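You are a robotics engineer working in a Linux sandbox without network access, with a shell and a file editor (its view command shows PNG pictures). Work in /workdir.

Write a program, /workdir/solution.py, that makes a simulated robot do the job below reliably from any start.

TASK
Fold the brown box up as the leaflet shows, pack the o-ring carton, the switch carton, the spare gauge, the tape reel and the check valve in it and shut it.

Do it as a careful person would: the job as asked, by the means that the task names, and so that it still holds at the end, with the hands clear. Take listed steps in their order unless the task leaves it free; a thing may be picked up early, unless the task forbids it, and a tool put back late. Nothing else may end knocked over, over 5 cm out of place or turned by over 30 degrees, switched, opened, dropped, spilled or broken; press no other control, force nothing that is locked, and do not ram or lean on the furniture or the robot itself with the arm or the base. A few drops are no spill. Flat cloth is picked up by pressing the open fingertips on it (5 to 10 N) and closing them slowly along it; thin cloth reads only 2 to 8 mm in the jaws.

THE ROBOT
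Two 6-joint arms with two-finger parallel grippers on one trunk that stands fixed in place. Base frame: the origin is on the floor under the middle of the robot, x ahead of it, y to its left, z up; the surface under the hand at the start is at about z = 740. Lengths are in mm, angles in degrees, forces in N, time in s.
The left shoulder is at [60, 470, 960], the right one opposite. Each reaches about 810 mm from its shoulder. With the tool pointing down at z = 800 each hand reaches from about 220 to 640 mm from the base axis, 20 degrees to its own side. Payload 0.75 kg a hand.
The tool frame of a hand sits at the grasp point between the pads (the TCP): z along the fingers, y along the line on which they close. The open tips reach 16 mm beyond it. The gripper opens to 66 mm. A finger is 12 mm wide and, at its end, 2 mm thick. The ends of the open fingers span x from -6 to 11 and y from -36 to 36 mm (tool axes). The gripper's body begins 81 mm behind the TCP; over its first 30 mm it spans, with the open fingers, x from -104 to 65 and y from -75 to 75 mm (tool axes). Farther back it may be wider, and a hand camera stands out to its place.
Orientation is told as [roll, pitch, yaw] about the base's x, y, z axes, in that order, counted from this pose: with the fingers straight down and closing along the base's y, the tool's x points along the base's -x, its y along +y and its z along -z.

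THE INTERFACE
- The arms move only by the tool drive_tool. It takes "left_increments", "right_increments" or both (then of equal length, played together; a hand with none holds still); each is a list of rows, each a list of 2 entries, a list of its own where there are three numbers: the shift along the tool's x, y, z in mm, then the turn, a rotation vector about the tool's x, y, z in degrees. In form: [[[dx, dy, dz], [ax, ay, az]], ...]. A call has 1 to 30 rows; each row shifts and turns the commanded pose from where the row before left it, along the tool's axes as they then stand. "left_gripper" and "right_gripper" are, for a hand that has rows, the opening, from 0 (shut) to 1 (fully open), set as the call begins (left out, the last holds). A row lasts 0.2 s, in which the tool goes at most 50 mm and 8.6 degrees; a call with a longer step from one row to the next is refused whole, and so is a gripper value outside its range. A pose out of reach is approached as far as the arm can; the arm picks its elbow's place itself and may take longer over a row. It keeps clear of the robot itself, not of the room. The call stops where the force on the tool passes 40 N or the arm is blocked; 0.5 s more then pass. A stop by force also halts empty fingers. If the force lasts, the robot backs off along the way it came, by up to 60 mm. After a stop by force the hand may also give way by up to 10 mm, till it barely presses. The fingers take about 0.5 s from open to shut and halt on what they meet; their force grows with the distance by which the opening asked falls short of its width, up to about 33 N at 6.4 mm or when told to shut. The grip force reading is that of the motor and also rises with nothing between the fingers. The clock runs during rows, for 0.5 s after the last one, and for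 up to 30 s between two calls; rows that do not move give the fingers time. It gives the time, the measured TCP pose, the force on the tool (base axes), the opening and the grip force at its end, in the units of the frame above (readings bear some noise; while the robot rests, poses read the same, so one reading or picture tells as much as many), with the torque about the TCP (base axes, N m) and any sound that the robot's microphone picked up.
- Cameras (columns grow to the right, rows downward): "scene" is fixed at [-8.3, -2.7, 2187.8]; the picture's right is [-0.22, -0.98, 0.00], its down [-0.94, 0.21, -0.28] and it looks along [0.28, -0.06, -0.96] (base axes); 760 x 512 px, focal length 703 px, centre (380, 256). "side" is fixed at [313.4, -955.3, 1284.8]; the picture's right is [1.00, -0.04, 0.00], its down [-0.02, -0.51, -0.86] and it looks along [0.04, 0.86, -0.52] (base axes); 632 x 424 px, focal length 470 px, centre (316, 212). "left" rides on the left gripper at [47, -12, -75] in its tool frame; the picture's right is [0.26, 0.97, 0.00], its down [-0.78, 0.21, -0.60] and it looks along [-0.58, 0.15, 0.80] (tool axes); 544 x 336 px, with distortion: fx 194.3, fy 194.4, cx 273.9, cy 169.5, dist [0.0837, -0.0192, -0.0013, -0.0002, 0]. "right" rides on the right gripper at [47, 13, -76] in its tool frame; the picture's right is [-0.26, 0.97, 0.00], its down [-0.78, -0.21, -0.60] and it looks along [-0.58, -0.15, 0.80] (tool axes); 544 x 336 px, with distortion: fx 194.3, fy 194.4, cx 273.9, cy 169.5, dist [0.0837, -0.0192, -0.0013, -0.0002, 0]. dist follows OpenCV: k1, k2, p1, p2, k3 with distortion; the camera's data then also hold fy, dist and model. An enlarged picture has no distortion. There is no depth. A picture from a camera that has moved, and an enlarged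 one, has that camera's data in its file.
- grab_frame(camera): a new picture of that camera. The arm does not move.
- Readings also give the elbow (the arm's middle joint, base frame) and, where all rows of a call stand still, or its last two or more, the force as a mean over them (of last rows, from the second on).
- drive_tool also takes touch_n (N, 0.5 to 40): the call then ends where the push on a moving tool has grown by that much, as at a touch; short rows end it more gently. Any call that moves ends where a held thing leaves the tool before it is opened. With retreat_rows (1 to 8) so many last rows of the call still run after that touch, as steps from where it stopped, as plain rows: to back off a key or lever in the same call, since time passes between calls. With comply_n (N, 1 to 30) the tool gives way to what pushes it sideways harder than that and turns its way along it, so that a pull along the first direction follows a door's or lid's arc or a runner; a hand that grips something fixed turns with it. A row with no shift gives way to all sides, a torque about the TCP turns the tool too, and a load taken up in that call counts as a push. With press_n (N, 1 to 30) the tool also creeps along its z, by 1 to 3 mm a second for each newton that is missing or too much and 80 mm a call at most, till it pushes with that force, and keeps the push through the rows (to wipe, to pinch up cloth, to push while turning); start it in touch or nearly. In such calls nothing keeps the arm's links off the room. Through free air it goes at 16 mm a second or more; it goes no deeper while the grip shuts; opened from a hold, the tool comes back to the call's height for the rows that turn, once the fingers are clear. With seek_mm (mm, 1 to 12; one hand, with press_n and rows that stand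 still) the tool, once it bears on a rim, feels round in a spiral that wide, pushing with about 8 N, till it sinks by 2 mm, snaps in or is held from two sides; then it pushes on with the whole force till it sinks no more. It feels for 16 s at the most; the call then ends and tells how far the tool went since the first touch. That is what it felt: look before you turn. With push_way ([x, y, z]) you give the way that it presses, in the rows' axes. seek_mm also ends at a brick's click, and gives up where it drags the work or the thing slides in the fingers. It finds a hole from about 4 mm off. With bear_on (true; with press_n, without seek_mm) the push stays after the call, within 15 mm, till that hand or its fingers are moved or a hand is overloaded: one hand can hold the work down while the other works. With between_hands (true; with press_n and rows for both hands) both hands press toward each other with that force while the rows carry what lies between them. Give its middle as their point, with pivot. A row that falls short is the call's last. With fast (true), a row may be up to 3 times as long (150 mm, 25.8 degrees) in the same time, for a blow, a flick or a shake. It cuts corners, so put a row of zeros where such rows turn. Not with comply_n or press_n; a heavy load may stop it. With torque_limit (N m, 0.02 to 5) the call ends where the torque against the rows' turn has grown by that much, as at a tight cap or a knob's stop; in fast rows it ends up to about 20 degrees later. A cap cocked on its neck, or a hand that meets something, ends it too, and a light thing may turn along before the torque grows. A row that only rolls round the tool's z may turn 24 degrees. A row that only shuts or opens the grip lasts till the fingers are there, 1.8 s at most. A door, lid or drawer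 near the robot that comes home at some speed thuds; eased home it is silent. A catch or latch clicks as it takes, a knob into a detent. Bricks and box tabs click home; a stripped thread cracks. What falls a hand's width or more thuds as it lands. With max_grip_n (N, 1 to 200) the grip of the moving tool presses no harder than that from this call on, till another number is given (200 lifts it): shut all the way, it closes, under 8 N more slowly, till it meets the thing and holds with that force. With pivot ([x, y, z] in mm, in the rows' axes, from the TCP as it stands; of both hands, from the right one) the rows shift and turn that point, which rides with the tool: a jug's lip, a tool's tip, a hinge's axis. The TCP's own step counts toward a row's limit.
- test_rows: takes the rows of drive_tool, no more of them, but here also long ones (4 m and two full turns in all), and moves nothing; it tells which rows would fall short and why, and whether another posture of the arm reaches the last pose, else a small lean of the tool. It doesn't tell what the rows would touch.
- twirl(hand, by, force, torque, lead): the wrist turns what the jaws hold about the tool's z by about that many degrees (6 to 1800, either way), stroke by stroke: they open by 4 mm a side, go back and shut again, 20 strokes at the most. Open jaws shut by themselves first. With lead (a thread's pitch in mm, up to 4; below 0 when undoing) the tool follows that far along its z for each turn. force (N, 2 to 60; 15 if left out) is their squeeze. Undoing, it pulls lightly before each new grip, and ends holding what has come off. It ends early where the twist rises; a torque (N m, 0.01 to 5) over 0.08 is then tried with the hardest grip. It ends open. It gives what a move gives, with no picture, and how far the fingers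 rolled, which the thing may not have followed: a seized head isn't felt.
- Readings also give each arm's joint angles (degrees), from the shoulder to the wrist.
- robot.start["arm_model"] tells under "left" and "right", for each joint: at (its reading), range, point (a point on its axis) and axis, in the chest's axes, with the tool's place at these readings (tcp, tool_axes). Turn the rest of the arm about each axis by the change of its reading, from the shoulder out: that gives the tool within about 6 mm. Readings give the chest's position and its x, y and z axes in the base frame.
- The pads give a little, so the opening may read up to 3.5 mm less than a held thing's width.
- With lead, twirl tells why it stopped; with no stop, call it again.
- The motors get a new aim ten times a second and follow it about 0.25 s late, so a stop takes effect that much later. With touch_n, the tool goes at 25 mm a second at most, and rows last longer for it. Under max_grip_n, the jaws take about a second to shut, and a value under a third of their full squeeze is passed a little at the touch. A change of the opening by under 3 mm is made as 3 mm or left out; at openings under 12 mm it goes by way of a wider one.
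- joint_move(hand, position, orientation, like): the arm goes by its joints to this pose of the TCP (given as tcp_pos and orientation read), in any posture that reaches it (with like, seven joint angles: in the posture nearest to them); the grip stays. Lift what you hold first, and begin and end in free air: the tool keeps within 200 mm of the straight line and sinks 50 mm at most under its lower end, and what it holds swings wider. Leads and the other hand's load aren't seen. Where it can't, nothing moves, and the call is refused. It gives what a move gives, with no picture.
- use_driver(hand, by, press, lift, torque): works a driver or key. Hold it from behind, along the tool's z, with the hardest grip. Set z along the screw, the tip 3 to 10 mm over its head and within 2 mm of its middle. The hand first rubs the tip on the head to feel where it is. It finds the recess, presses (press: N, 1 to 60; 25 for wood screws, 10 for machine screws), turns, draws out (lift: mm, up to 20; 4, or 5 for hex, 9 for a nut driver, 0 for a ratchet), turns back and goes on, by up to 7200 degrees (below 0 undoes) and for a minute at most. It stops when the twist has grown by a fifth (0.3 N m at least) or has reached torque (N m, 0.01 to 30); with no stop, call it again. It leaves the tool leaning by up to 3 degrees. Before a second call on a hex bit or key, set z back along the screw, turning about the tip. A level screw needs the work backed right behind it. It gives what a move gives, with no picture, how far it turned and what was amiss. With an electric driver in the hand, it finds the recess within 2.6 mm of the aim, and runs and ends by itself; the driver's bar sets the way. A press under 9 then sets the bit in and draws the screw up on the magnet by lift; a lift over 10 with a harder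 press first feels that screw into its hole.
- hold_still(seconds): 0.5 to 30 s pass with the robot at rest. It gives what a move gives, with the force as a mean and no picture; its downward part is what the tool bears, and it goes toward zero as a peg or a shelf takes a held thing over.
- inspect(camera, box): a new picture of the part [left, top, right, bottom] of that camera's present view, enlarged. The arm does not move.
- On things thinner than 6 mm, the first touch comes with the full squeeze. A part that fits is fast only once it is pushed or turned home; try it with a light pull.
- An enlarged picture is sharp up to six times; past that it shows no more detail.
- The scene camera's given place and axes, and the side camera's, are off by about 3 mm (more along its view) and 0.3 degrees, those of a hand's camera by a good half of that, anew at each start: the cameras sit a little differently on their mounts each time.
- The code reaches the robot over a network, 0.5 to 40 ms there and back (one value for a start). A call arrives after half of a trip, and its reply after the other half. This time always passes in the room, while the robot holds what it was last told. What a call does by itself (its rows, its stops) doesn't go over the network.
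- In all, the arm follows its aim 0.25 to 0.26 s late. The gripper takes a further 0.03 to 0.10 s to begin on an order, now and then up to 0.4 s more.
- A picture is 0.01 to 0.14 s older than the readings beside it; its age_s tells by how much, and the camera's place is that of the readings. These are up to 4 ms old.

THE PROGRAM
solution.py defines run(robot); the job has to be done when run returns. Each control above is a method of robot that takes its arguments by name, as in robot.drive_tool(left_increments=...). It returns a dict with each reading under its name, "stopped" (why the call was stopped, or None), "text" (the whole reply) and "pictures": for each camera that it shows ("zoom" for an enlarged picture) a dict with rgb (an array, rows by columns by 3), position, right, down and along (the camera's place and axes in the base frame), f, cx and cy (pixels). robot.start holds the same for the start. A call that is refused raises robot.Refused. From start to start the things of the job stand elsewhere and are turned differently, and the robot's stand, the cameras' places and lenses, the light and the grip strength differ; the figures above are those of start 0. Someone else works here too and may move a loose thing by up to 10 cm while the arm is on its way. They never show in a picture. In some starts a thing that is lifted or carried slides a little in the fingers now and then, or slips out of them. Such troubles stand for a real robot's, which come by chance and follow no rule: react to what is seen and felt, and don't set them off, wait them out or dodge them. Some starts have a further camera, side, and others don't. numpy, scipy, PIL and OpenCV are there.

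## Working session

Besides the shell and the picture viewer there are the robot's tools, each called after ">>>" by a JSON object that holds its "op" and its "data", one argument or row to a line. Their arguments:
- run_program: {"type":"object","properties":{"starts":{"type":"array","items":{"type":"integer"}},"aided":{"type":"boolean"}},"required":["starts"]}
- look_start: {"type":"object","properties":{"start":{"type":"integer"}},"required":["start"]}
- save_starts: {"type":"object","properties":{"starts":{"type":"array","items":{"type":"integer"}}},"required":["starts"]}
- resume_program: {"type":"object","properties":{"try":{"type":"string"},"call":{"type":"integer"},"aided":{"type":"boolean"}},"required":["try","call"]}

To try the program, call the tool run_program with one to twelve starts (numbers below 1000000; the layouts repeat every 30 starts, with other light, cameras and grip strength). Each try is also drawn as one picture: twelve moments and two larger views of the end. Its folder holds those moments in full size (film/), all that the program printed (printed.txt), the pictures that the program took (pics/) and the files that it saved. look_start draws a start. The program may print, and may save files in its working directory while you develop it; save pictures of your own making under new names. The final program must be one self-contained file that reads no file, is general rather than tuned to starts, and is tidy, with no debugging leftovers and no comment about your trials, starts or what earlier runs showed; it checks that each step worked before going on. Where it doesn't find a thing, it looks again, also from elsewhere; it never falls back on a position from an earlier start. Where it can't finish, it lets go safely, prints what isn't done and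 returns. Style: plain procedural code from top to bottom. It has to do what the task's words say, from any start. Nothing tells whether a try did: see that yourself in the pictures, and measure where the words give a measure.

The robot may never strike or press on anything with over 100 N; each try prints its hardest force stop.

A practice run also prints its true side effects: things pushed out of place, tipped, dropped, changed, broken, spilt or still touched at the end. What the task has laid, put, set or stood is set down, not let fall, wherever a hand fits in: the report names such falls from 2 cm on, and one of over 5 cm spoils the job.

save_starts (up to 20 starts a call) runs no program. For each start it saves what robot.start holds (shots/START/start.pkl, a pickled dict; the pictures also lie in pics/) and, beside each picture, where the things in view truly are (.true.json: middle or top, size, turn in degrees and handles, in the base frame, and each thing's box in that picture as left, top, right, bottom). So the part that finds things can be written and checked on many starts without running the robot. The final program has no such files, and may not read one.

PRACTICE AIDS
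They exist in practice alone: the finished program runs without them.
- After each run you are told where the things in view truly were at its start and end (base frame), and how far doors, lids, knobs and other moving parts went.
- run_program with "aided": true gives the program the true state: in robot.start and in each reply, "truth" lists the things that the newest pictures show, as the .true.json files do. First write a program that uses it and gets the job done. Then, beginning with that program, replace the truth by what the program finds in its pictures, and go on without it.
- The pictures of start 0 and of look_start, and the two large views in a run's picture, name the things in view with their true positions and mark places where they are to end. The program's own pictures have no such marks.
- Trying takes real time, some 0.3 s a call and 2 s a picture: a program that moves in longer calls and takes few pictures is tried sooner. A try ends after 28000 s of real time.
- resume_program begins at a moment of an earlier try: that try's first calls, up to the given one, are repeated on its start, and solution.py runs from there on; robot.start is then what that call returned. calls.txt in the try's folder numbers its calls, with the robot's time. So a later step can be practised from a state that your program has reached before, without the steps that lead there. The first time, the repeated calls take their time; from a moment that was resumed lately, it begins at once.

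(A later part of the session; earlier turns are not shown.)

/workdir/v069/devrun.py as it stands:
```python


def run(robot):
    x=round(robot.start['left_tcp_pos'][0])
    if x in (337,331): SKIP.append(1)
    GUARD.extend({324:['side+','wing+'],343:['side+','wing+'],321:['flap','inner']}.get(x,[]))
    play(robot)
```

```bash
cd /workdir; cat main.py; cat core.py
```

```text
def facing():
    """1 where the lid lies to the robot's right, -1 where it lies to its left."""
    return -np.sign(np.cos(np.radians(S.box["yaw"])))


def pair(name):
    """The far and the near one of two like panels."""
    return (name + "-", name + "+")[::int(facing())]


def station(name=None):
    """Where the box is best worked on: in the middle, or off to one side for its long creases."""
    x, y = max(372, S.table.front + 76), 10
    if name and "ear" in name and name == pair(name[:-1])[1]:
        x = max(x, 408)
    if name and name[:-1] in ("side", "wing"):
        x, y = 405, 110
        if name == pair(name[:-1])[1] and not started(name):
            x, y = max(408, S.table.front + 125 + WIDTH[name]), 90
    return x, y * facing(), 90 + 90 * facing()


def work_zone():
    """The part of the table that the box is going to cover."""
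    names = [None, *pair("side"), *pair("wing")]
    return footprint([S.box] + [{**S.box, **dict(zip(POSE, station(name)))} for name in names])


def clear_table():
    """Put aside the things that lie where the box is to be worked on."""
    for _ in range(12):
        find_things()
        zone = work_zone()
        close = [name for name, place in S.things.items() if (zone[:, :2] @ place[:2] + zone[:, 2]).max() < 62]
        if not close:
            return
        plans = {name: plan_carry(name, free_places(name, zone), False) for name in close}
        name = min(close, key=lambda name: plans[name][0])
        attempt(carry, name, plans[name], 40)
    raise Trouble("things lie in the way")


def bring(goal, plan):
    """Drag the box to the best place near a station, unless the next step's plan is as good where it lies."""
    def cost(x, y, yaw):
        lying, S.box = S.box, {**S.box, "x": x, "y": y, "yaw": yaw}
        zone = footprint([S.box])
        total = plan()[0] + shortfall((S.leaflet[:, :2] @ zone[:, :2].T + zone[:, 2]).max(1).min(), 5, 20)
        S.box = lying
        return total
    for tries in range(4):
        pose = np.array([S.box[name] for name in POSE])
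        here = cost(*pose) + S.setbacks // 2 if (abs(wrap(pose - goal)) < (45, 50, 7 + tries)).all() else np.inf
        if here < 2:
            return
        there, shift = min((cost(goal[0] + shift, *goal[1:]) + abs(shift) / 30, shift) for shift in (-12, 0, 15, 30))
        if here < there + 1 + tries:
            return
        clear_table()
        attempt(drag, goal[0] + shift, *goal[1:])
        look_over()


def retreat():
    """Let go of whatever is held, and draw both hands off the work."""
    for hand in sorted(HANDS, key=opening, reverse=True):
        for _ in range(3):
            p, R, _ = S.arm[hand].goal
            try:
                if p[2] < 900:
                    move(hand, (p, R, REST), grip=min(66, opening(hand) + 16) if opening(hand) > 1 else 0, wait=4, max_grip_n=200)
                    move(hand, p - 25 * R[:, 2], p - 25 * R[:, 2] + 50 * UP, pace=10)
                break
            except Trouble as trouble:
                print("While drawing back:", trouble)


def attempt(action, *arguments):
    """Do one action; where it is stopped, draw back so that it can be tried in another way."""
    try:
        result = action(*arguments)
        S.setbacks = 0
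        return result
    except Trouble as trouble:
        print(f"{action.__name__} was stopped: {trouble}")
        S.setbacks += 1
        retreat()


def start_panel(name):
    """Pinch a panel till it stands off the table."""
    for _ in range(14):
        if started(name):
            return
        bring(station(name), lambda: plan_pinch(name))
        attempt(pinch, name)
        look_over()
    raise Trouble(f"the {name} panel does not come off the table")


def raise_panel(name, far, least):
    """Bend a panel so far, again and again, till it rests at the least angle that will do."""
    for tries in range(7):
        if S.box[name] >= least - tries:
            return
        start_panel(name)
        bring(station(name), lambda: plan_bend(name, {name: far}))
        attempt(bend, name, {name: min(170, far + 4 * tries)})
        look_over(*family(name))
        if S.box[name] < 35:
            S.box.update(dict.fromkeys(family(name), 0.0))
    raise Trouble(f"the {name} panel does not stay up")


def turn_ear(name):
    """Turn an ear in till it rests square."""
    for _ in range(7):
        if S.box[name] >= 86:
            return
        if S.box[name] < 55:
            bring(station(name), lambda: plan_ear(name, 150))
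            attempt(fold_ear, name, 150)
        else:
            bring(station(name), lambda: plan_squeeze(name))
            attempt(squeeze_ear, name)
        look_over(PANELS[name][0], name)
    raise Trouble(f"the {name} does not stay in")


def raise_sides():
    clear_table()
    far, near = pair("side")
    start_panel(near)
    for name in (far, near):
        raise_panel(name, 166, 84)


def turn_ears():
    for names in zip(pair("front ear"), pair("back ear")):
        for name in names:
            turn_ear(name)


def lock_front():
    """Roll the front wall over the ears till its tabs are heard to go home."""
    S.clicks = 0
    for _ in range(6):
        start_panel("inner")
        bring(station(), plan_roll)
        attempt(roll_front)
        S.box.update(front=90.0, rim=90.0, inner=90.0)
        look_over("front")
        if S.clicks >= 2 and S.box["front"] > 80:
            S.box["front"] = 90.0
            return
        S.box.update(dict.fromkeys(family("front"), 0.0) if S.box["front"] < 25 else {"rim": 54.0, "inner": 60.0})
    raise Trouble("the tabs of the front wall are not home")


def raise_lid_edges():
    far, near = pair("wing")
    start_panel(near)
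    for name, reach, least in ((far, 170, 87), (near, 170, 87), ("flap", 130, 60)):
        raise_panel(name, reach, least)


def packed(name):
    """Whether a thing was last seen inside the box's walls."""
    if name not in S.things:
        return False
    local = (body(name, *S.things[name]) - box_point(0, 0)) @ rot_z(np.radians(S.box["yaw"]))
    return abs(local[:, 0]).max() < 94 and -73 < local[:, 1].min() and local[:, 1].max() < 86


def pack():
    """Put the things in the box one by one, till all are seen to lie in it."""
    bring(station(), plan_lid)
    laid = set()
    for _ in range(18):
        find_things()
        loose = [name for name in THINGS if name not in laid or not packed(name)]
        if not loose:
            return
        for name in [name for name in loose if name in S.things][:1]:
            plan = plan_carry(name, box_places(name), True)
            if plan[0] > 5 and packed(name):
                laid.add(name)
                continue
            if plan[0] > 5:
                plan = min(plan, plan_carry(name, free_places(name, work_zone()), False), key=lambda plan: plan[0])
            laid = laid | {name} if attempt(carry, name, plan, 72) else laid - {name}
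        look_over()
    raise Trouble("not in the box: " + ", ".join(name for name in THINGS if not packed(name)))


def shut():
    """Bring the lid over till it is seen to stay shut."""
    S.things = {}
    for _ in range(3):
        attempt(press_lid if S.box["lid"] > 60 else shut_lid)
        attempt(look_at_lid)
        if S.box["back"] + S.box["lid"] > 170:
            return
    raise Trouble("the lid does not stay shut")


STEPS = [("finding the blank", calibrate), ("raising the sides", raise_sides), ("turning the ears in", turn_ears),
         ("locking the front wall", lock_front), ("creasing the lid's wings and flap", raise_lid_edges),
         ("packing", pack), ("shutting the lid", shut)]


def manage(what, step):
    """Do a step of the job, and tell whether it worked."""
    try:
        step()
        return True
    except Exception as trouble:
        print(f"Trouble while {what}: {trouble}")
        retreat()
        return False


def run(robot):
    begin(robot)
    todo = list(STEPS)
    while todo and any(manage(*todo[0]) for _ in range(2)):
        todo.pop(0)
    manage("taking the hands away", park)
    print("Not done: " + ", ".join(what for what, _ in todo) if todo else "The box is folded, packed and shut.")
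import re
from types import SimpleNamespace

import cv2
import numpy as np
from scipy.optimize import least_squares
from scipy.spatial import ConvexHull, cKDTree
from scipy.spatial.transform import Rotation

HANDS = ("left", "right")
SHOULDER = {"left": np.array([60.0, 470.0, 960.0]), "right": np.array([60.0, -470.0, 960.0])}
SENSE = {"left": -1.0, "right": 1.0}
DOWN = np.diag([-1.0, 1.0, -1.0])
TIP = np.array([2.5, 0.0, 16.0])
UP = np.array([0.0, 0.0, 1.0])
STIFFNESS = np.array([43.0, 265.0, 227.0, 10.4, 37.0, 10.4])
TABLE = 740.0

S = SimpleNamespace()


class Trouble(Exception):
    """A step that cannot be finished."""


def unit(v):
    v = np.asarray(v, float)
    return v / np.linalg.norm(v)


def turn(axis, degrees):
    return cv2.Rodrigues(np.asarray(axis, float) * np.radians(degrees))[0]


def rot_y(a):
    c, s = np.cos(a), np.sin(a)
    return np.array([[c, 0, s], [0, 1, 0], [-s, 0, c]])


def rot_z(a):
    c, s = np.cos(a), np.sin(a)
    return np.array([[c, -s, 0], [s, c, 0], [0, 0, 1]])


def rotvec(R):
    return Rotation.from_matrix(R).as_rotvec()


def wrap(degrees):
    return (degrees + 180.0) % 360.0 - 180.0


def frame(z, y):
    """Tool axes with the fingers along z, closing as nearly as may be along y."""
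    z = unit(z)
    y = np.asarray(y, float)
    y = unit(y - (y @ z) * z)
    return np.column_stack([np.cross(y, z), y, z])


def lean(azimuth, tilt, roll=0.0):
    """Tool axes with the fingers leaning from straight down toward an azimuth."""
    a, t, r = np.radians([azimuth, tilt, roll])
    return rot_z(a) @ rot_y(-t) @ DOWN @ rot_z(r)


def outward(hand, p, veer, tilt, roll=0.0):
    """Tool axes with the fingers at a place leaning away from their shoulder, or so far off that way."""
    away = p - SHOULDER[hand]
    return lean(np.degrees(np.arctan2(away[1], away[0])) + veer, tilt, roll)


def forward(hand, q):
    """Fingertip pose, and the elbow's and wrist's places, at these joint angles."""
    a = np.radians(q)
    waist = rot_z(SENSE[hand] * a[0])
    fore = waist @ rot_y(a[1] + a[2])
    R = fore @ rot_z(SENSE[hand] * a[3]) @ rot_y(a[4]) @ rot_z(SENSE[hand] * a[5])
    elbow = SHOULDER[hand] + waist @ rot_y(a[1]) @ [59.5, 0.0, 300.0]
    wrist = elbow + 300.0 * fore[:, 2]
    return wrist + 200.0 * R[:, 2] + R @ TIP, R, elbow, wrist


def inverse(hand, p, R):
    """Joint angles for a fingertip pose, elbow up; also the shoulder-to-wrist span."""
    w = p - R @ TIP - 200.0 * R[:, 2] - SHOULDER[hand]
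    azimuth, span = np.arctan2(w[1], w[0]), np.linalg.norm(w)
    upper, kink = np.hypot(300.0, 59.5), np.arctan2(59.5, 300.0)
    bend = np.arccos(np.clip((span**2 - upper**2 - 300.0**2) / (600.0 * upper), -1, 1))
    lift = np.arctan2(np.hypot(w[0], w[1]), w[2]) - kink
    lift -= np.arctan2(300.0 * np.sin(bend), upper + 300.0 * np.cos(bend))
    M = (rot_z(azimuth) @ rot_y(lift + bend + kink)).T @ R
    s = SENSE[hand]
    q = [s * azimuth, lift, bend + kink, s * np.arctan2(M[1, 2], M[0, 2]),
         np.arccos(np.clip(M[2, 2], -1, 1)), s * np.arctan2(M[2, 1], -M[2, 0])]
    return np.degrees(q), span


def sag_and_play(q):
    """How far each joint rests from its aim under gravity, and its friction's dead band."""
    a = np.radians(q)
    fore = np.sin(a[1] + a[2])
    hand = fore * np.cos(a[4]) + np.cos(a[1] + a[2]) * np.sin(a[4]) * np.cos(a[3])
    lift = 0.87 * np.sin(a[1]) + 0.95 * fore + 0.15 * hand - 0.12
    sag = np.array([0, lift, 0.37 * fore + 0.16 * hand + 0.25, 0, 0, 0])
    return sag, np.array([0.24, 0.25 + 0.38 * lift, 0.4, 0.09, 0.06, 0.28])


def give(hand, q, force):
    """The joints' deflection (degrees) at which the fingertip pushes with this force."""
    p = forward(hand, q)[0]
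    levers = np.array([forward(hand, q + 0.01 * e)[0] - p for e in np.eye(6)])
    return np.degrees(levers @ force / np.radians(0.01) / 1000.0 / STIFFNESS)


def read_joints(hand):
    R = Rotation.from_euler("xyz", S.reply[hand + "_orientation"], degrees=True).as_matrix() @ DOWN
    return inverse(hand, np.array(S.reply[hand + "_tcp_pos"]) + R @ TIP, R)[0]


def true_pose(hand, q):
    return forward(hand, q + S.offset[hand])[:2]


def joints_for(hand, p, R):
    return inverse(hand, p, R)[0] - S.offset[hand]


def where(hand):
    """Where the fingertips are now."""
    return true_pose(hand, read_joints(hand))


def take_over(hand):
    """Start steering a hand from where it is, by giving it a command that is known exactly."""
    q = read_joints(hand)
    p, R = forward(hand, q - sag_and_play(q)[0])[:2]
    try:
        S.reply = S.robot.joint_move(hand=hand, position=(p - R @ TIP).tolist(),
                                     orientation=Rotation.from_matrix(R @ DOWN).as_euler("xyz", degrees=True).tolist())
        heard(S.reply)
    except S.robot.Refused as refusal:
        print(f"The {hand} hand goes on from its reading: {refusal}")
    q = read_joints(hand)
    S.arm[hand] = SimpleNamespace(command=(p, R), wish=q, way=np.zeros(6), trim=np.zeros(6),
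                                  goal=(*true_pose(hand, q), np.zeros(3)))


def begin(robot):
    S.robot, S.reply, S.arm, S.things = robot, robot.start, {}, {}
    S.clicks, S.setbacks, S.chance = 0, 0, np.random.default_rng(1)
    S.offset = {hand: np.zeros(6) for hand in HANDS}
    note_mounts(robot.start)
    for hand in HANDS:
        take_over(hand)


def line(start, end, pace):
    """Steps (place, axes, push), one for each row, on the straight way between two steps."""
    spin = rotvec(end[1] @ start[1].T)
    n = int(np.ceil(max(1, np.linalg.norm(end[0] - start[0]) / pace,
                        np.linalg.norm(end[2] - start[2]) / 2.5,
                        np.degrees(np.linalg.norm(spin)) / min(6.0, 0.6 * pace + 1.0))))
    return [(start[0] + (end[0] - start[0]) * k / n, cv2.Rodrigues(spin * k / n)[0] @ start[1],
             start[2] + (end[2] - start[2]) * k / n) for k in range(1, n + 1)]


def route(hand, points, pace=25.0):
    """Steps from the hand's goal through points: (place, axes, push); None keeps what was."""
    steps = [S.arm[hand].goal]
    for point in points:
        point = (point + (None, None))[:3] if isinstance(point, tuple) else (point, None, None)
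        end = tuple(old if new is None else np.asarray(new, float) for old, new in zip(steps[-1], point))
        steps += line(steps[-1], end, pace)
    return steps[1:]


def row_for(hand, step):
    """The row that brings the hand to its next step, allowing for sag and friction."""
    arm = S.arm[hand]
    q = joints_for(hand, step[0], step[1])
    wish = q + give(hand, q, step[2]) if step[2].any() else q
    arm.way = np.clip(arm.way + (wish - arm.wish) / 0.05, -1, 1)
    sag, play = sag_and_play(q)
    p, R = forward(hand, wish - sag + play * arm.way + arm.trim)[:2]
    p0, R0 = arm.command
    arm.command, arm.wish, arm.goal = (p, R), wish, step
    return [(R0.T @ (p - R @ TIP - p0 + R0 @ TIP)).tolist(), np.degrees(rotvec(R0.T @ R)).tolist()]


def send(call):
    """Make one call; tell what cut it short, if anything did, and from which row it is safe to go on."""
    try:
        S.reply = S.robot.drive_tool(**call)
    except S.robot.Refused as refusal:
        return str(refusal), None
    heard(S.reply)
    text, stopped = S.reply["text"], S.reply["stopped"] or ""
    S.clicks += text.count("click")
    if "left the tool" in stopped:
        return stopped, int(re.search(r"\d+", stopped).group())
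    if not stopped and "out of reach" in text:
        slight = max(map(float, re.findall(r"short by ([\d.]+) mm", text)), default=np.inf) < 8
        return "a pose is out of reach", 30 if slight else None
    return stopped, None


def drive(paths, grips=None, wait=2, **options):
    """Play steps for one hand or both; grips are openings in mm."""
    count, halts = max(len(path) for path in paths.values()) + wait, 0
    paths = {hand: path or [S.arm[hand].goal] for hand, path in paths.items()}
    while count > 0:
        paths = {hand: path + path[-1:] * (count - len(path)) for hand, path in paths.items()}
        goals = {hand: [S.arm[hand].goal] for hand in HANDS}
        call = {hand + "_increments": [row_for(hand, step) for step in path[:30]] for hand, path in paths.items()}
        call.update({hand + "_gripper": opening / 66.0 for hand, opening in (grips or {}).items()})
        stopped, row = send({**call, **options})
        if not stopped:
            paths, count = {hand: path[30:] for hand, path in paths.items()}, count - 30
            continue
        for hand in HANDS:
            take_over(hand)
        halts += 1
        if row is None or halts > 4:
            raise Trouble(stopped)
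        paths = {**goals, **{hand: path[min(row, count) - 1:] for hand, path in paths.items()}}
        paths = {hand: line(S.arm[hand].goal, path[0], 25.0) + path[1:] for hand, path in paths.items()}
        count = max(len(path) for path in paths.values()) + 1


def heard(reply):
    pass


def move(hand, *points, pace=25.0, grip=None, wait=2, **options):
    drive({hand: route(hand, points, pace)}, None if grip is None else {hand: grip}, wait, **options)


def swing(hand, pose, pace=5.0):
    """Poses on the way that the joints take to a pose."""
    a, b = joints_for(hand, *S.arm[hand].goal[:2]), joints_for(hand, *pose)
    n = int(np.ceil(max(1, np.max(np.abs(b - a) / np.array([0.6, 0.6, 0.8, 1, 0.8, 1])) / pace)))
    poses = [true_pose(hand, a + (b - a) * k / n) for k in range(1, n)] + [pose]
    return route(hand, poses, 36.0)


def settle(hand, within=0.8, tries=2):
    """In free air, take up what the hand still lacks of its goal."""
    arm = S.arm[hand]
    for _ in range(tries):
        if np.linalg.norm(where(hand)[0] - arm.goal[0]) < within:
            return
        q = read_joints(hand)
        arm.trim += np.clip(arm.wish - q, -1.5, 1.5)
        arm.wish = q
        drive({hand: [arm.goal]})
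```

```bash
cd /workdir; ls runs/070_start34 runs/070_start34/* | head -120; grep -n -A70 "^.*roll " runs/070_start34/log.txt | head -170 | cut -c1-230
```

```text
runs/070_start34/calls.txt
runs/070_start34/film.png
runs/070_start34/log.txt
runs/070_start34/look01.jpg
runs/070_start34/look01.pkl
runs/070_start34/look02.jpg
runs/070_start34/look02.pkl
runs/070_start34/look03.jpg
runs/070_start34/look03.pkl
runs/070_start34/look04.jpg
runs/070_start34/look04.pkl
runs/070_start34/look05.jpg
runs/070_start34/look05.pkl
runs/070_start34/look06.jpg
runs/070_start34/look06.pkl
runs/070_start34/look07.jpg
runs/070_start34/look07.pkl
runs/070_start34/look08.jpg
runs/070_start34/look08.pkl
runs/070_start34/look09.jpg
runs/070_start34/look09.pkl
runs/070_start34/look10.jpg
runs/070_start34/look10.pkl
runs/070_start34/look11.jpg
runs/070_start34/look11.pkl
runs/070_start34/look12.jpg
runs/070_start34/look12.pkl
runs/070_start34/look13.jpg
runs/070_start34/look13.pkl
runs/070_start34/look14.jpg
runs/070_start34/look14.pkl
runs/070_start34/look15.jpg
runs/070_start34/look15.pkl
runs/070_start34/look16.jpg
runs/070_start34/look16.pkl
runs/070_start34/look17.jpg
runs/070_start34/look17.pkl
runs/070_start34/look18.jpg
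runs/070_start34/look18.pkl
runs/070_start34/look19.jpg
runs/070_start34/look19.pkl
runs/070_start34/look20.jpg
runs/070_start34/look20.pkl
runs/070_start34/look21.jpg
runs/070_start34/look21.pkl
runs/070_start34/look22.jpg
runs/070_start34/look22.pkl
runs/070_start34/look23.jpg
runs/070_start34/look23.pkl
runs/070_start34/look24.jpg
runs/070_start34/look24.pkl
runs/070_start34/look25.jpg
runs/070_start34/look25.pkl
runs/070_start34/look26.jpg
runs/070_start34/look26.pkl
runs/070_start34/look27.jpg
runs/070_start34/look27.pkl
runs/070_start34/look28.jpg
runs/070_start34/look28.pkl
runs/070_start34/look29.jpg
runs/070_start34/look29.pkl
runs/070_start34/look30.jpg
runs/070_start34/look30.pkl
runs/070_start34/look31.jpg
runs/070_start34/look31.pkl
runs/070_start34/look32.jpg
runs/070_start34/look32.pkl
runs/070_start34/look33.jpg
runs/070_start34/look33.pkl
runs/070_start34/look34.jpg
runs/070_start34/look34.pkl
runs/070_start34/look35.jpg
runs/070_start34/look35.pkl
runs/070_start34/look36.jpg
runs/070_start34/look36.pkl
runs/070_start34/look37.jpg
runs/070_start34/look37.pkl
runs/070_start34/look38.jpg
runs/070_start34/look38.pkl
runs/070_start34/look39.jpg
runs/070_start34/look39.pkl
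runs/070_start34/look40.jpg
runs/070_start34/look40.pkl
runs/070_start34/look41.jpg
runs/070_start34/look41.pkl
runs/070_start34/look42.jpg
runs/070_start34/look42.pkl
runs/070_start34/look43.jpg
runs/070_start34/look43.pkl
runs/070_start34/look44.jpg
runs/070_start34/look44.pkl
runs/070_start34/look45.jpg
runs/070_start34/look45.pkl
runs/070_start34/look46.jpg
runs/070_start34/look46.pkl
runs/070_start34/look47.jpg
runs/070_start34/look47.pkl
runs/070_start34/look48.jpg
runs/070_start34/look48.pkl
runs/070_start34/look49.jpg
runs/070_start34/look49.pkl
runs/070_start34/look50.jpg
runs/070_start34/look50.pkl
runs/070_start34/look51.jpg
runs/070_start34/look51.pkl
runs/070_start34/look52.jpg
runs/070_start34/look52.pkl
runs/070_start34/look53.jpg
runs/070_start34/look53.pkl
runs/070_start34/look54.jpg
runs/070_start34/look54.pkl
runs/070_start34/look55.jpg
runs/070_start34/look55.pkl
runs/070_start34/look56.jpg
runs/070_start34/look56.pkl
runs/070_start34/look57.jpg
runs/070_start34/look57.pkl
runs/070_start34/look58.jpg
runs/070_start34/look58.pkl
runs/070_start34/look59.jpg
225:roll 0.88 right [0, 0, -1] ('left', 0, 60, -40, 35, 0)
226-   close 0.00 0.18
227-look45 r 79 [-0.   0.1 -0.   0.3 -0.   0. ] err [ 3.5 -1.7  0.5] 
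228-open r d [ 2.3 -1.5  0.6] rot [-0.1  0.1 -0.5] F [-2.8 -4.8  1.7] w 40.2 0.1 | front=46 rim=12 inner=48 box [401.  15. 741.   1.]
229-3 r d [-0.2  6.   6.3] rot [ 0.7 -0.4  0.3] F [-2.4 -2.2  6.9] w 41.0 1.6 | front=84 inner=49
230-3.6 r d [0.3 4.8 6. ] rot [ 0.2 -1.   0.6] F [-2.2 -1.4  8.3] w 30.7 2.6 | front=90 inner=57
231-4 r d [0.1 2.2 3.6] rot [-0.2 -0.9  1. ] F [-1.7 -0.9  6.6] w 30.6 2.5 | front=87 rim=13 inner=84
232-5 r d [3.5 1.4 5.4] rot [ 0.3 -0.6 -0. ] F [-2.9 -2.8  4.3] w 40.2 0.5 | front=91 rim=10 inner=118 box [401.  16. 741.   1.]
233-6 r d [3.3 2.5 5.4] rot [ 0.6 -0.8 -0. ] F [-2.9 -1.6  4.7] w 31.8 0.4 | FE-=90 inner=138 FE+=90
234-low r d [-0.3  4.4  2.4] rot [ 0.2 -0.5  0.3] F [1.4 2.7 3.8] w 39.2 1.2 | inner=139 box [401.  15. 741.   1.]
235-holder l d [0.4 0.9 1.4] rot [ 1.3 -2.2 -3. ] F [-0.4 -0.5  4.1] w 0.0 25.8 | 
236-shut r d [ 0.1 -1.7  0.3] rot [-0.3  0.1 -0.2] F [ 2.   2.4 -0.7] w 8.0 32.7 | rim=57 inner=123 S-=90 box [401.  12. 741.   1.]
237-holder l d [0.2 1.  1.3] rot [ 1.3 -2.1 -2.9] F [-0.4  0.6  4.1] w 0.0 25.9 | 
238-eased r d [ 0.1 -1.4  0.3] rot [-0.2  0.1 -0.2] F [ 2.2  2.9 -2.3] w 9.3 7.5 | inner=121 box [401.  12. 742.   1.]
239-drawn r d [ 0.7 -1.9  0.8] rot [-0.1 -0.1 -0.1] F [-1.  -0.7 11.1] w 9.1 6.6 | rim=59 inner=120 box [401.  12. 741.   1.]
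240-drawn r d [-0.  -2.4 -3.8] rot [-0.3 -0.1  0.3] F [ 0.6  2.4 12.2] w 9.0 7.0 | 
241-freed r d [ 0.3  1.  -0.2] rot [0.2 0.  0.1] F [-0.7  1.1 -3.1] w 24.3 0.9 | rim=46 box [401.  13. 742.   1.]
242-rim r d [-0.2  1.4 -0.6] rot [-0.2 -0.6  0.6] F [-0.5  1.4 23. ] w 0.0 26.4 | front=49 rim=33 inner=89 box [401.   9. 741.   1.]
243-look46 s 197 [] err [ 3.2 -1.8 -0.1] front=90(50) rim=90(32) inner=90(79)
244-   cover 1.00
245-look47 ss 325 [] err [ 3.1 -1.5 -0.2] rim=90(32) inner=90(79)
246:roll 0.87 right [0, 0, -1] ('left', 0, 60, -40, 35, 0)
247-   close 0.01 0.10
248-look48 r 63 [-0.  -0.1 -0.  -0.  -0.1 -0.2] err [ 3.2 -1.3 -0.2] rim=54(32) inner=60(79)
249-again r d [ 5.3 -2.2 15.9] rot [ 1.2 -0.5  0.1] F [-12.8 -18.7  26.6] w 36.2 0.1 | FE-=92 rim=53 inner=68 FE+=92 box [403.  11. 741.   2.]
250-again r d [ 7.5 -5.4 15.4] rot [ 1.3 -0.6 -0.3] F [-12.5 -18.8  24.8] w 32.6 0.0 | FE-=94 FE+=94 box [404.  12. 741.   2.]
251-again r d [ 9.6 -6.1 16.1] rot [ 1.  -0.3 -0.7] F [-13.6 -17.9  24.3] w 29.1 0.1 | FE-=105 front=54 rim=54 inner=66 FE+=105 box [405.  13. 741.   3.]
252-again r d [ 8.9  2.9 19.5] rot [ 1.5 -1.  -0.7] F [-5.3 -8.  19.4] w 25.0 0.0 | FE-=114 front=70 rim=51 S-=92 FE+=98 box [406.  13. 741.   3.]
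253-again r d [ 8.5  5.5 20.3] rot [ 1.8 -1.1 -0.7] F [-4.5 -7.  18.3] w 24.8 0.2 | FE-=120 front=77 rim=46 inner=68 FE+=95
254-3.6 r d [ 9.   5.5 22.5] rot [ 1.6 -1.1 -0.5] F [-9.5 -6.9 25.6] w 27.8 0.0 | FE-=116 front=74 rim=48
255-4 r d [ 9.   5.1 24.9] rot [ 1.8 -1.2 -0.4] F [-10.4  -7.7  27.8] w 27.8 0.0 | 
256-5 r d [ 8.4 20.4 43. ] rot [ 4.  -2.7 -0. ] F [-9.7 -7.3 31.1] w 31.7 0.0 | FE-=126 front=86 rim=52 inner=56
257-6 r d [ 8.3 18.6 40.7] rot [ 3.7 -3.   0.5] F [-6.5 -4.1 27.8] w 32.6 0.1 | FE-=120 front=82 inner=59
258-  !! stopped in row 3 (right hand): the force on the tool passed its limit at 44 N (the readings are from after the stop); the commanded pose is now the measured one
259-roll_front was stopped: stopped in row 3 (right hand): the force on the tool passed its limit at 44 N (the readings are from after the stop); the commanded pose is now the measured one
260-look49 s 211 [] err [ 2.7 -1.8 -0.3] FE+=90(95) FE-=90(95) front=90(52) rim=90(32) inner=90(77)
261-   cover 0.99
262-look50 ss 310 [] err [ 2.7 -1.1 -0.3] FE+=90(95) FE-=90(95) front=48(52) rim=90(32) inner=90(77)
263:roll 1.07 right [0, 0, -1] ('left', 0, 60, -40, 45, -90)
264-   close 0.01 0.12
265-look51 r 54 [ 0.   0.   0.   0.   0.  -0.1] err [ 2.8 -1.1 -0.3] FE+=90(95) FE-=90(95) rim=54(32) inner=60(77)
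266-again r d [ 3.7 -2.  16.1] rot [ 1.2 -0.3  0. ] F [-13.1 -17.9  24.2] w 36.2 0.1 | FE-=95 front=50 rim=54 inner=68 S+=92 box [407.  16. 741.   4.]
267-again r d [ 5.6 -6.  15.7] rot [ 1.1 -0.2 -0.3] F [-13.6 -18.6  24.6] w 32.6 0.1 | front=51 box [408.  17. 741.   4.]
268-again r d [ 7.5 -3.1 18. ] rot [ 1.2 -0.4 -0.3] F [-10.  -14.2  22. ] w 29.0 0.0 | front=59 rim=56 inner=64 box [409.  18. 741.   4.]
269-again r d [ 6.6  4.6 20.3] rot [ 1.9 -0.7 -0.3] F [-5.8 -8.4 19.3] w 26.6 0.0 | front=72 rim=49 inner=71 FE+=96
270-again r d [ 6.4  7.1 18.9] rot [ 1.7 -0.8 -0.3] F [-3.6 -5.2 16.5] w 22.2 0.0 | front=80 inner=74 FE+=95
271-3.6 r d [ 6.3  9.3 22.1] rot [ 1.7 -1.8  0.1] F [-4.3  0.1 20.7] w 28.0 0.1 | FE-=92 front=79 rim=52 inner=73 FE+=92
272-4 r d [ 6.3  8.9 24.6] rot [ 1.7 -1.6  0.2] F [-7.  -1.1 22. ] w 28.0 0.0 | rim=50 inner=74
273-5 r d [ 5.7 19.7 38.1] rot [ 3.7 -2.3 -0.5] F [-6.4 -4.1 28. ] w 31.7 0.1 | FE-=90 front=86 rim=75 inner=62 FE+=90
274-6 r d [ 5.4 21.2 33.9] rot [ 3.8 -2.7  0.3] F [-2.2  1.8 21.7] w 32.0 0.0 | front=88 rim=79 inner=74 FE+=90
275-low r d [ 4.7 25.9 40.3] rot [ 4.3 -3.1  0.5] F [ 1.2  5.5 28.9] w 38.1 0.1 | rim=90 inner=63 box [409.  17. 742.   4.]
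276-holder l d [ 0.6  3.7 -1.8] rot [ 1.8 -2.5 -2.3] F [ 0.3 -0.8  2.4] w 0.0 25.9 | 
277-  !! stopped in row 2 (right hand): the force on the tool passed its limit at 42 N (the readings are from after the stop); the commanded pose is now the measured one
278-roll_front was stopped: stopped in row 2 (right hand): the force on the tool passed its limit at 42 N (the readings are from after the stop); the commanded pose is now the measured one
279-look52 s 189 [] err [ 3.  -1.2  0.2] front=90(52) rim=90(41) inner=90(78)
280-   cover 1.00
281-look53 ss 330 [] err [ 2.6 -1.1  0.1] rim=90(41) inner=90(78)
282:roll 1.18 right [20, 0, -1] ('left', 0, 60, -20, 45, -90)
283-   close 0.00 0.19
284-look54 r 66 [-0.  -0.  -0.  -0.4 -0.2 -0. ] err [ 2.3 -1.   0. ] rim=54(41) inner=60(78)
285-again r d [ 4.8 -5.1 12.9] rot [ 0.6 -0.3  0.2] F [-11.1 -15.1  21.5] w 35.8 0.0 | FE-=89 front=48 rim=81 back=1 inner=38 BE+=94 box [409.   0. 741.   6.]
286-again r d [ 7.8 -8.7 12.4] rot [ 0.6 -0.3 -0.2] F [-10.8 -16.8  19.9] w 32.6 0.0 |  box [411.   1. 741.   6.]
287-again r d [ 10.2 -11.9  11.8] rot [ 0.6 -0.4 -0.7] F [-10.7 -16.1  19.4] w 29.1 0.1 | front=50 box [412.   2. 741.   7.]
288-again r d [ 13.2 -13.3  11.9] rot [ 0.6 -0.2 -1.2] F [-10.4 -15.7  17.3] w 25.9 0.0 | FE-=93 front=53 inner=36 FE+=93 box [413.   3. 741.   7.]
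289-again r d [11.2 -0.7 17.7] rot [ 1.4 -0.9 -0.9] F [-3.5 -6.1 16.6] w 24.3 0.0 | FE-=96 front=72 rim=75 inner=40 FE+=95 box [413.   3. 741.   8.]
290-3.6 r d [11.7 -3.  19.1] rot [ 0.5 -1.8  0.1] F [-7.7 -6.9 22.5] w 28.6 0.0 | FE-=89 front=65 rim=80 inner=33 S-=91 FE+=89
291-4 r d [11.8 -3.4 21.4] rot [ 0.9 -1.9  0.1] F [-10.3  -9.4  25.6] w 28.6 0.1 | 
292-  !! stopped in row 2 (right hand): the force on the tool passed its limit at 40 N (the readings are from after the stop); the commanded pose is now the measured one
293-roll_front was stopped: stopped in row 2 (right hand): the force on the tool passed its limit at 40 N (the readings are from after the stop); the commanded pose is now the measured one
294-look55 s 209 [] err [ 3.2 -2.3  0.4] front=90(52) rim=90(50) inner=90(50)
295-   cover 1.00
296-look56 ss 335 [] err [ 2.7 -2.   0.3] rim=90(50) inner=90(50)
297-things ta [404 424   0][ 4 -4] o- [460 520 187][ 8 -2] sp [ 441 -487  168][ 3 -1] sw [ 550 -520  174][6 0] ch [ 520 -420    6][ 1 -3]
298-drag [372. -10.  -0.] {'right': ('right', 0, -30, -40, 15, 90), 'left': ('left', 0, 265, 40, 15, 0)}
299-   lack [-0.8  1.3 -0. ] [5.4 2.  0. ] front=51 rim=49 inner=50 box [381. -11. 741.   2.]
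300-   lack [-0.5  1.7 -0. ] [5.5 2.1 0. ]  box [380. -11. 741.   2.]
301-   lack [ 0.6  0.5 -0. ] [4.2 0.3 0. ]  box [382.  -9. 741.   3.]
302-look57 s 210 [] err [ 3.4 -1.8  0.2] rim=54(49) inner=60(50)
303-   cover 1.00
304:roll 0.91 right [0, 0, -1] ('left', 0, 60, -40, 35, 0)
305-   close 0.00 0.15
306-look58 r 64 [ 0.  -0.  -0.   0.2  0.1  0. ] err [ 3.4 -1.9  0.2] rim=54(49) inner=60(50)
307-again r d [ 3.4 -2.6 12.4] rot [ 0.7 -0.1  0.1] F [-10.2 -15.6  22.7] w 36.3 0.0 | front=46 rim=92 inner=26 box [385.  -5. 741.   4.]
308-again r d [ 5.5 -6.3 11.6] rot [ 0.7 -0.2 -0.1] F [-12.5 -17.8  22.1] w 32.8 0.1 | rim=94 inner=24 box [385.  -4. 741.   4.]
309-again r d [ 8.  -9.3 10.5] rot [ 0.6  0.1 -0.9] F [-11.9 -18.7  24.4] w 29.4 0.0 | FE-=90 front=48 rim=96 inner=21 FE+=90 box [386.  -3. 741.   5.]
310-again r d [  9.4 -10.9  11. ] rot [ 0.6 -0.  -0.9] F [-12.9 -20.6  23.6] w 26.2 0.0 | FE-=100 front=51 rim=97 inner=18 FE+=100 box [387.  -2. 741.   5.]
311-again r d [ 8.1  1.7 16.6] rot [ 1.7 -0.6 -0.4] F [-5.7 -8.7 19.3] w 22.2 0.1 | FE-=106 front=72 rim=88 inner=21 FE+=105
312-3.6 r d [ 7.9  4.5 20.3] rot [ 1.5 -1.8  0.1] F [-6.5 -5.6 23.8] w 28.3 0.0 | FE-=92 front=70 FE+=92
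313-4 r d [ 7.9  4.1 22.6] rot [ 1.5 -1.9  0.4] F [-8.1 -7.5 27.6] w 28.3 0.1 | 
314-  !! stopped in row 3 (right hand): the force on the tool passed its limit at 40 N (the readings are from after the stop); the commanded pose is now the measured one
315-roll_front was stopped: stopped in row 3 (right hand): the force on the tool passed its limit at 40 N (the readings are from after the stop); the commanded pose is now the measured one
316-look59 s 181 [] err [ 3.6 -2.2  0.4] front=90(52) rim=90(53) inner=90(48)
317-   cover 1.00
318-look60 ss 290 [] err [ 3.1 -1.8  0.3] rim=90(53) inner=90(48)
319:roll 1.0 right [0, 0, -1] ('left', 0, 60, -20, 45, 0)
320-   close 0.00 0.15
321-look61 r 65 [0.  0.  0.  0.1 0.1 0.1] err [ 3.1 -1.9  0.3] inner=60(48)
322-again r d [ 2.6 -3.9 12. ] rot [ 0.6 -0.   0.5] F [-12.8 -18.7  23.7] w 35.5 0.0 | FE-=91 front=48 rim=99 inner=17 S+=91 box [388.   1. 741.   6.]
323-again r d [ 4.7 -7.8 11.1] rot [ 0.7  0.2 -0.2] F [-12.8 -19.5  24.6] w 32.2 0.0 | FE-=92 rim=101 inner=14 box [389.   1. 741.   6.]
324-again r d [ 7.1 -8.4 12. ] rot [ 0.6  0.1 -0.3] F [-13.3 -19.9  24.6] w 28.8 0.1 | FE-=100 front=54 rim=103 inner=9 FE+=100 box [390.   2. 741.   6.]
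325-again r d [ 5.6  5.  18. ] rot [ 1.6 -0.5 -0.3] F [-7.3 -9.2 21.9] w 26.2 0.0 | FE-=104 front=75 rim=92 inner=14 FE+=103 box [390.   2. 741.   7.]
326-again r d [ 5.4  4.7 16.9] rot [ 1.6 -0.6 -0.2] F [-6.2 -7.6 17.7] w 22.2 0.2 | FE-=109 front=80 rim=90 inner=15 FE+=95
327-3.6 r d [ 5.1  6.4 20.3] rot [ 1.3 -1.4  0.7] F [-6.7 -5.5 22.5] w 28.5 0.1 | FE-=94 front=78 rim=92 inner=14 FE+=91 box [391.   2. 741.   7.]
328-4 r d [ 5.2  5.8 22.4] rot [ 1.8 -1.5  0.8] F [-10.1  -8.5  30.4] w 27.8 0.1 | 
329-  !! stopped in row 3 (right hand): the force on the tool passed its limit at 40 N (the readings are from after the stop); the commanded pose is now the measured one
330-roll_front was stopped: stopped in row 3 (right hand): the force on the tool passed its limit at 40 N (the readings are from after the stop); the commanded pose is now the measured one
331-look62 s 192 [] err [ 3.4 -2.2 -0.3] front=90(52) rim=90(57) inner=90(38)
332-   cover 1.00
333-look63 ss 284 [] err [ 2.9 -1.9 -0.4] rim=90(57) inner=90(38)
334-Traceback (most recent call last):
335-  File "solution.py", line 2206, in play
336-    try: step()
337-         ~~~~^^
338-  File "solution.py", line 2026, in lock_front
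339-    raise Trouble("the tabs of the front wall are not home")
340-<run_path>.Trouble: the tabs of the front wall are not home
341-
342-FAILED locking the front wall the tabs of the front wall are not home
343-== saved f3 at call 678
344-fail FE-=91 lid=-1 front=52 rim=57 inner=38 S+=92 box [391.   6. 741.   7.]
```

```bash
cd /workdir; cat t23.py; python3 t23.py 070 2>&1 | cut -c1-260 | head -80; cat dev.py; cat devrun.py
```

```text
import glob,re,sys
for run in sys.argv[1:]:
  for f in sorted(glob.glob(f'runs/{run}_*/log.txt')):
    a={'front':0,'rim':0,'inner':0}; out=[]; on=False; n=0
    for l in open(f):
        if l.startswith('roll '): n+=1; on=n==1; out+=['pin %(rim)d/%(inner)d'%a] if on else []
        if '|' in l:
            for k,v in re.findall(r'(front|rim|inner)=(-?\d+)',l.split('|')[1]): a[k]=int(v)
            t=l.split()[0]
            if on and t in('open','3','3.6','4','5','6','low','shut','freed','rim'):
                d=re.search(r'd \[(.*?)\]',l)[1].split(); s=1 if l.split()[1]=='l' else -1
                out.append('%s %d/%d'%(t,a['rim'],a['inner'])+('[%.0f,%.0f]'%(s*float(d[1]),float(d[2])) if t in('3','4') else ''))
                if t=='rim': on=False
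    if n: print(f[5:-8].replace('_start',':'),'n%d'%n,' '.join(out))
070:0 n1 pin 0/15 open 8/27 3 14/32[-2,2] 3.6 37/34 4 51/34[-1,4] 5 81/40 6 97/45 low 97/50 shut 70/110 freed 81/98 rim 94/85
070:32 n1 pin 0/14 open 10/30 3 14/32[-2,3] 3.6 33/35 4 52/35[-1,4] 5 90/33 6 98/43 low 98/50 shut 84/82 shut 71/110 freed 81/98 rim 91/88
070:34 n6 pin -1/11 open 12/48 3 12/49[-6,6] 3.6 12/57 4 13/84[-2,4] 5 10/118 6 10/138 low 10/139 shut 57/123 freed 46/120 rim 33/89
070:35 n1 pin -2/10 open 11/44 3 9/36[-2,3] 3.6 23/46 4 37/46[-1,5] 5 77/44 6 96/46 low 96/50 shut 87/78 shut 72/108 freed 81/98 rim 88/91
070:36 n1 pin -2/11 open 10/32 3 12/32[-2,2] 3.6 32/36 4 44/36[-2,5] 5 78/41 6 89/54 low 96/53 shut 71/110 freed 80/99 rim 81/98
070:37 n1 pin -2/11 open 9/31 3 11/31[-2,4] 3.6 30/37 4 42/37[-1,6] 5 89/37 6 97/45 low 97/52 shut 87/76 shut 71/110 freed 81/98 rim 86/94
070:38 n1 pin 0/14 open 9/29 3 12/31[-3,3] 3.6 27/34 4 43/34[-2,6] 5 95/30 6 98/44 low 98/52 shut 89/74 shut 75/96 shut 70/110 freed 81/98 rim 93/86
070:40 n1 pin 0/15 open 10/40 3 10/37[-3,4] 3.6 24/45 4 38/45[-2,6] 5 85/42 6 97/48 low 97/54 shut 84/81 shut 71/110 freed 80/98 rim 94/85
070:41 n1 pin 0/14 open 9/29 3 12/30[-2,3] 3.6 30/34 4 47/34[-1,4] 5 86/35 6 97/48 low 97/52 shut 76/93 shut 70/110 freed 80/98 rim 92/88
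070:44 n1 pin 0/13 open 10/29 3 13/30[-2,1] 3.6 28/33 4 45/33[-1,5] 5 67/40 6 97/43 low 97/49 shut 84/82 shut 71/109 freed 81/99 rim 85/94
070:46 n1 pin 0/11 open 10/32 3 13/35[-4,3] 3.6 28/38 4 46/38[-2,4] 5 92/34 6 98/45 low 98/53 shut 88/76 shut 76/94 shut 70/110 freed 82/98 rim 94/86
070:49 n1 pin -2/10 open 10/27 3 13/27[-1,2] 3.6 37/31 4 51/31[-0,4] 5 73/33 6 98/46 low 98/53 shut 70/110 freed 81/98 rim 82/97
import pickle,json,time
np.set_printoptions(precision=1,suppress=True,linewidth=170)
TR={}
CAP=[2550]
SKIP=[]
FORCE=[]
def forced(name,height):
    if name in FORCE and height>50: FORCE.remove(name); return True
class OutOfTime(Exception): pass
def heard(r):
    if r.get('time_s',0)>CAP[0]: CAP[0]+=100; raise OutOfTime()
    for t in r.get('truth',[]): TR[t['name']]=t
    for l in r['text'].split('\n'):
        if not l.startswith(('time_s','left_','right_','chest','left joints allow','right joints allow','taken','stops so far')) and 'times;' not in l: print('  !!',l[:200])
SHORT={'right side':'side+','left side':'side-','right front ear':'front ear+','left front ear':'front ear-','right back ear':'back ear+','left back ear':'back ear-','front wall':'front','wall top':'rim','inner wall':'inner','back wall':'back','lid':'lid','lid flap':'flap','right lid wing':'wing+','left lid wing':'wing-'}
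AB=lambda n:''.join(w[0] for w in n[:-1].split()).upper()+n[-1] if n[-1] in '+-' else n
def true_angles(): return {SHORT[n[10:]]:t['now'] for n,t in TR.items() if 'now' in t}
LAST={}
def angles():
    ta=true_angles(); b=TR.get('brown box'); r=' '.join('%s=%.0f'%(AB(n),a) for n,a in ta.items() if abs(a-LAST.get(n,0))>.9); LAST.update({n:a for n,a in ta.items() if abs(a-LAST.get(n,0))>.9})
    if b:
        v=np.r_[b['centre'],b['yaw']]
        if abs(wrap(v-LAST.get('b',0))).max()>.9: LAST['b']=v; r+=' box %s'%v
    return r
def show(h,tag=''):
    p,R=where(h); b=TR.get('brown box',{}); g=S.arm[h].goal
    print(tag,h[0],'d',p-g[0],'rot',np.degrees(rotvec(R@g[1].T)),'F',np.array(S.reply.get(h+'_mean force',S.reply[h+'_contact_force'])),'w',S.reply[h+'_gripper_width'],S.reply[h+'_grasp_force'],'|',angles())
def proj(pic,P):
    D=np.asarray(P,float)-np.asarray(pic['position']); z=D@pic['along']
    return pic['cx']+pic['f']*(D@pic['right'])/z,pic['cy']+pic['f']*(D@pic['down'])/z
CAMS={}
def zoom(cam,P,half):
    if cam not in CAMS: CAMS[cam]=S.robot.start['pictures'].get(cam) or S.robot.grab_frame(camera=cam)['pictures'][cam]
    pic=CAMS[cam]; P=np.array(P,float); u,v=proj(pic,P); w=pic['f']*half/np.linalg.norm(P-pic['position']); H,W=pic['rgb'].shape[:2]
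    r=S.robot.inspect(camera=cam,box=[int(max(0,u-w)),int(max(0,v-w*.67)),int(min(W,u+w)),int(min(H,v+w*.67))]); heard(r)
    return r['pictures']['zoom']
NS=[0]
SNAPS=False
SNAP_STAGES=[]
def snap(tag,half=170,hand=None,force=False):
    if not (SNAPS or force) or 'side' not in S.robot.start['pictures'] and 'side' not in CAMS: return show(hand,tag) if hand else None
    NS[0]+=1
    try: im=np.ascontiguousarray(zoom('side',(S.arm[hand].goal[0]+box_point(0,0,30))/2 if hand else box_point(0,0,30),half)['rgb'][...,::-1])
    except Exception as e: return print('no snap',e)
    im=cv2.resize(im,(600,400),interpolation=cv2.INTER_AREA)
    cv2.putText(im,tag,(4,18),0,.6,(0,0,255),2); cv2.imwrite('snap%02d.png'%NS[0],im)
    if hand: show(hand,tag)
    else: print(tag,angles())
def overlay(view,camera,box,reach=3,scale=None):
    scale=scale or (2 if view.picture['rgb'].shape[1]<600 else 1)
    im=view.picture['rgb'].copy(); im[np.isnan(view.card),2]+=40
    im=cv2.resize(im,None,fx=scale,fy=scale,interpolation=cv2.INTER_CUBIC); poses=placed(box)
    for name,(R,t) in poses.items():
        P=np.c_[np.array(PANELS[name][3],float),np.zeros(len(PANELS[name][3]))]; P[:,2]=1.5*np.sign((camera[1]-t)@R[:,2])
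        P=np.concatenate([np.linspace(a,b,14) for a,b in zip(P,np.roll(P,-1,0))])@R.T+t
        ok=((P-camera[1])@camera[0][:,2]>20)&(first_hit(poses,camera[1],P,name)>.97)
        px=(project(view.picture,camera,P)+.5)*scale-.5
        for a,b,o,o2 in zip(px,px[1:],ok,ok[1:]):
            if o and o2 and abs(a).max()<5000 and abs(b).max()<5000: cv2.line(im,tuple((a*16).astype(int)),tuple((b*16).astype(int)),(0,255,0),1,cv2.LINE_AA,4)
    for name,local,px,n in find_edges(view,camera,poses,reach):
        for p in px: cv2.circle(im,tuple(((p+.5)*scale-.5).round().astype(int)),1,(255,0,0),-1)
    return im
def sheet(ims,cols,name='v/a.png',width=None):
    if width: ims=[cv2.resize(i,(width,int(i.shape[0]*width/i.shape[1])),interpolation=cv2.INTER_AREA) for i in ims]
    h=max(i.shape[0] for i in ims); w=max(i.shape[1] for i in ims); out=np.zeros((h*-(-len(ims)//cols),w*cols,3),np.uint8)
    for k,i in enumerate(ims): out[k//cols*h:k//cols*h+i.shape[0],k%cols*w:k%cols*w+i.shape[1]]=i
    cv2.imwrite(name,out[...,::-1])
NV=[0]
def seen(views,cameras,slack=None,agree=None,box=None):
    if box: keep=S.box; S.box=box; seen(views,cameras); S.box=keep; return
    NV[0]+=1; pickle.dump((S.box,true_angles(),[(v.hand,c) for v,c in zip(views,cameras)],S.robot.n),open('look%02d.pkl'%NV[0],'wb')); sheet([overlay(v,c,S.box) for v,c in zip(views,cameras)],min(3,len(views)),'look%02d.jpg'%NV[0],660)
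    b=TR.get('brown box'); ta=true_angles()
    if b: print('look%02d'%NV[0],''.join((v.hand or 's')[0] for v in views),sum(agree.values()) if agree else '',np.concatenate([np.zeros(0)]+[k for v,k in zip(views,slack.reshape(-1,6)) if v.hand]) if slack is not None else '','err',np.array([S.box['x']-b['centre'][0],S.box['y']-b['centre'][1],wrap(S.box['yaw']-b['yaw'])]),' '.join('%s=%.0f(%.0f)'%(AB(n),S.box[n],ta.get(n,0)) for n in list(PANELS)[1:] if abs(S.box[n]-ta.get(n,0))>3.5))
TIMES={}
def times(): print('TIME',{k:(v[0],round(v[1]),v[2]) for k,v in TIMES.items()},'cpu %.0f'%time.process_time())
class Counted:
    def __init__(s,robot,n=0): s.r,s.n,s.start,s.Refused=robot,n,robot.start,robot.Refused
    def __getattr__(s,k):
        def f(**a):
            t=time.time(); r=getattr(s.r,k)(**a); s.n+=1
            e=TIMES.setdefault(k+a.get('camera','')[:1],[0,0,0]); e[0]+=1; e[1]+=time.time()-t; e[2]+=len(a.get('left_increments') or a.get('right_increments') or []); return r
        return f
def save(tag):
    d=dict(vars(S)); r=d.pop('robot'); pickle.dump((d,TR,CAMS,r.n),open(f'state_{tag}.pkl','wb')); print('== saved',tag,'at call',r.n)
def load(robot,run,tag):
    d,t,c,n=pickle.load(open(f'/workdir/runs/{run}/state_{tag}.pkl','rb')); vars(S).update(d); TR.update(t); CAMS.update(c); S.robot=Counted(robot,n); S.clicks=0; S.setbacks=0; S.chance=np.random.default_rng(1); angles()

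def true_place(n):
    t=TR[n]; c=np.array(t['centre'][:2],float); yaw=t['yaw']
    if n=='spare gauge': c=c+7.5*rot_z(np.radians(yaw))[:2,1]; yaw-=90
    return (*c,yaw)
def true_things(): S.things={n:true_place(n) for n in THINGS if n in TR}
def seen_things():
    if TR: print('things',' '.join('%s %s%s'%(n[:2],np.array(S.things[n]).round().astype(int),(np.array(S.things[n][:2])-true_place(n)[:2]).round().astype(int) if n in TR else '') if n in S.things else n[:2]+' MISSING' for n in THINGS))
def note(*a): print(*a)
def why(hand,poses):
    solved=[inverse(hand,p,R) for p,R,_ in poses]; q=np.array([s[0] for s in solved])
    c=np.vstack([p+(lambda c:c[c[:,2]<-1])(hand_solid(w)[1])@R.T for p,R,w in poses])
    return 'span %.0f lift %.0f pitch %.0f..%.0f r4 %.0f..%.0f r6 %.0f..%.0f jump %.0f plat %.0f tab %.0f'%(max(s[1] for s in solved),q[:,1].max(),q[:,4].min(),q[:,4].max(),q[:,3].min(),q[:,3].max(),q[:,5].min(),q[:,5].max(),abs(np.diff(q,axis=0)).max(),np.maximum(c[:,0]-175,c[:,2]-855).min(),c[:,2].min()-TABLE)

def play(robot,first=0,last=99,run=None,tag=None):
    import traceback
    if run: load(robot,run,tag or 's%d'%(first-1))
    else: heard(robot.start); begin(Counted(robot))
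    t0=time.time()
    for k,(what,step) in list(enumerate(STEPS))[first:last+1]:
        global SNAPS; SNAPS=k in SNAP_STAGES
        try: step()
        except Exception as e:
            print(traceback.format_exc(limit=-3)); print('FAILED',what,e); save('f%d'%k); snap('fail',220,force=True); return
        print('#### done',what,'t=%.0f real %.0f'%(S.reply['time_s'],time.time()-t0),' '.join('%s=%.0f'%(AB(n),a) for n,a in true_angles().items() if abs(a)>1)); save('s%d'%k)
    times(); print('END',' '.join('%s=%.0f'%(AB(n),a) for n,a in true_angles().items() if abs(a)>1))

def probe(hand,name,tag):
    keep=(dict(S.box),S.offset[hand].copy(),S.arm[hand].goal); pr=globals()['print']; globals()['print']=lambda *a:None
    S.box[name]=S.box[name] or .01
    def tips():
        p,R=where(hand); point,out,up,along=crease(name); y=R[:,1]*np.sign(R[:,1]@out)*opening(hand)/2
        return np.array([[(p+k*y-point)@out,(p+k*y)[2]-TABLE] for k in (-1,1)]).ravel()
    a=tips(); fit_box([hand_view(hand)],{'x':6,'y':6,'yaw':2,name:3},(14,10,6,4,3)); b=tips(); globals()['print']=pr
    print('   probe',tag,'look%02d'%NV[0],'read',a,'seen',b,'angle %.1f'%S.box[name]); show(hand,'   '+tag); S.box,S.offset[hand],S.arm[hand].goal=keep
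say=print
def print(*a):
    with open('log.txt','a') as f: say(*a,file=f)
    if str(a[0]).startswith(('FAILED','END')): say(*a)


def run(robot):
    for t in robot.start.get('truth',[]):
        for n,x,y in (('check valve',662,-264),('check valve',713,-228),('switch carton',631,-283),('spare gauge',612,-232)):
            if t['name']==n and np.hypot(t['centre'][0]-x,t['centre'][1]-y)<12: FORCE.append(n)
    print('force',FORCE)
    play(robot)
```

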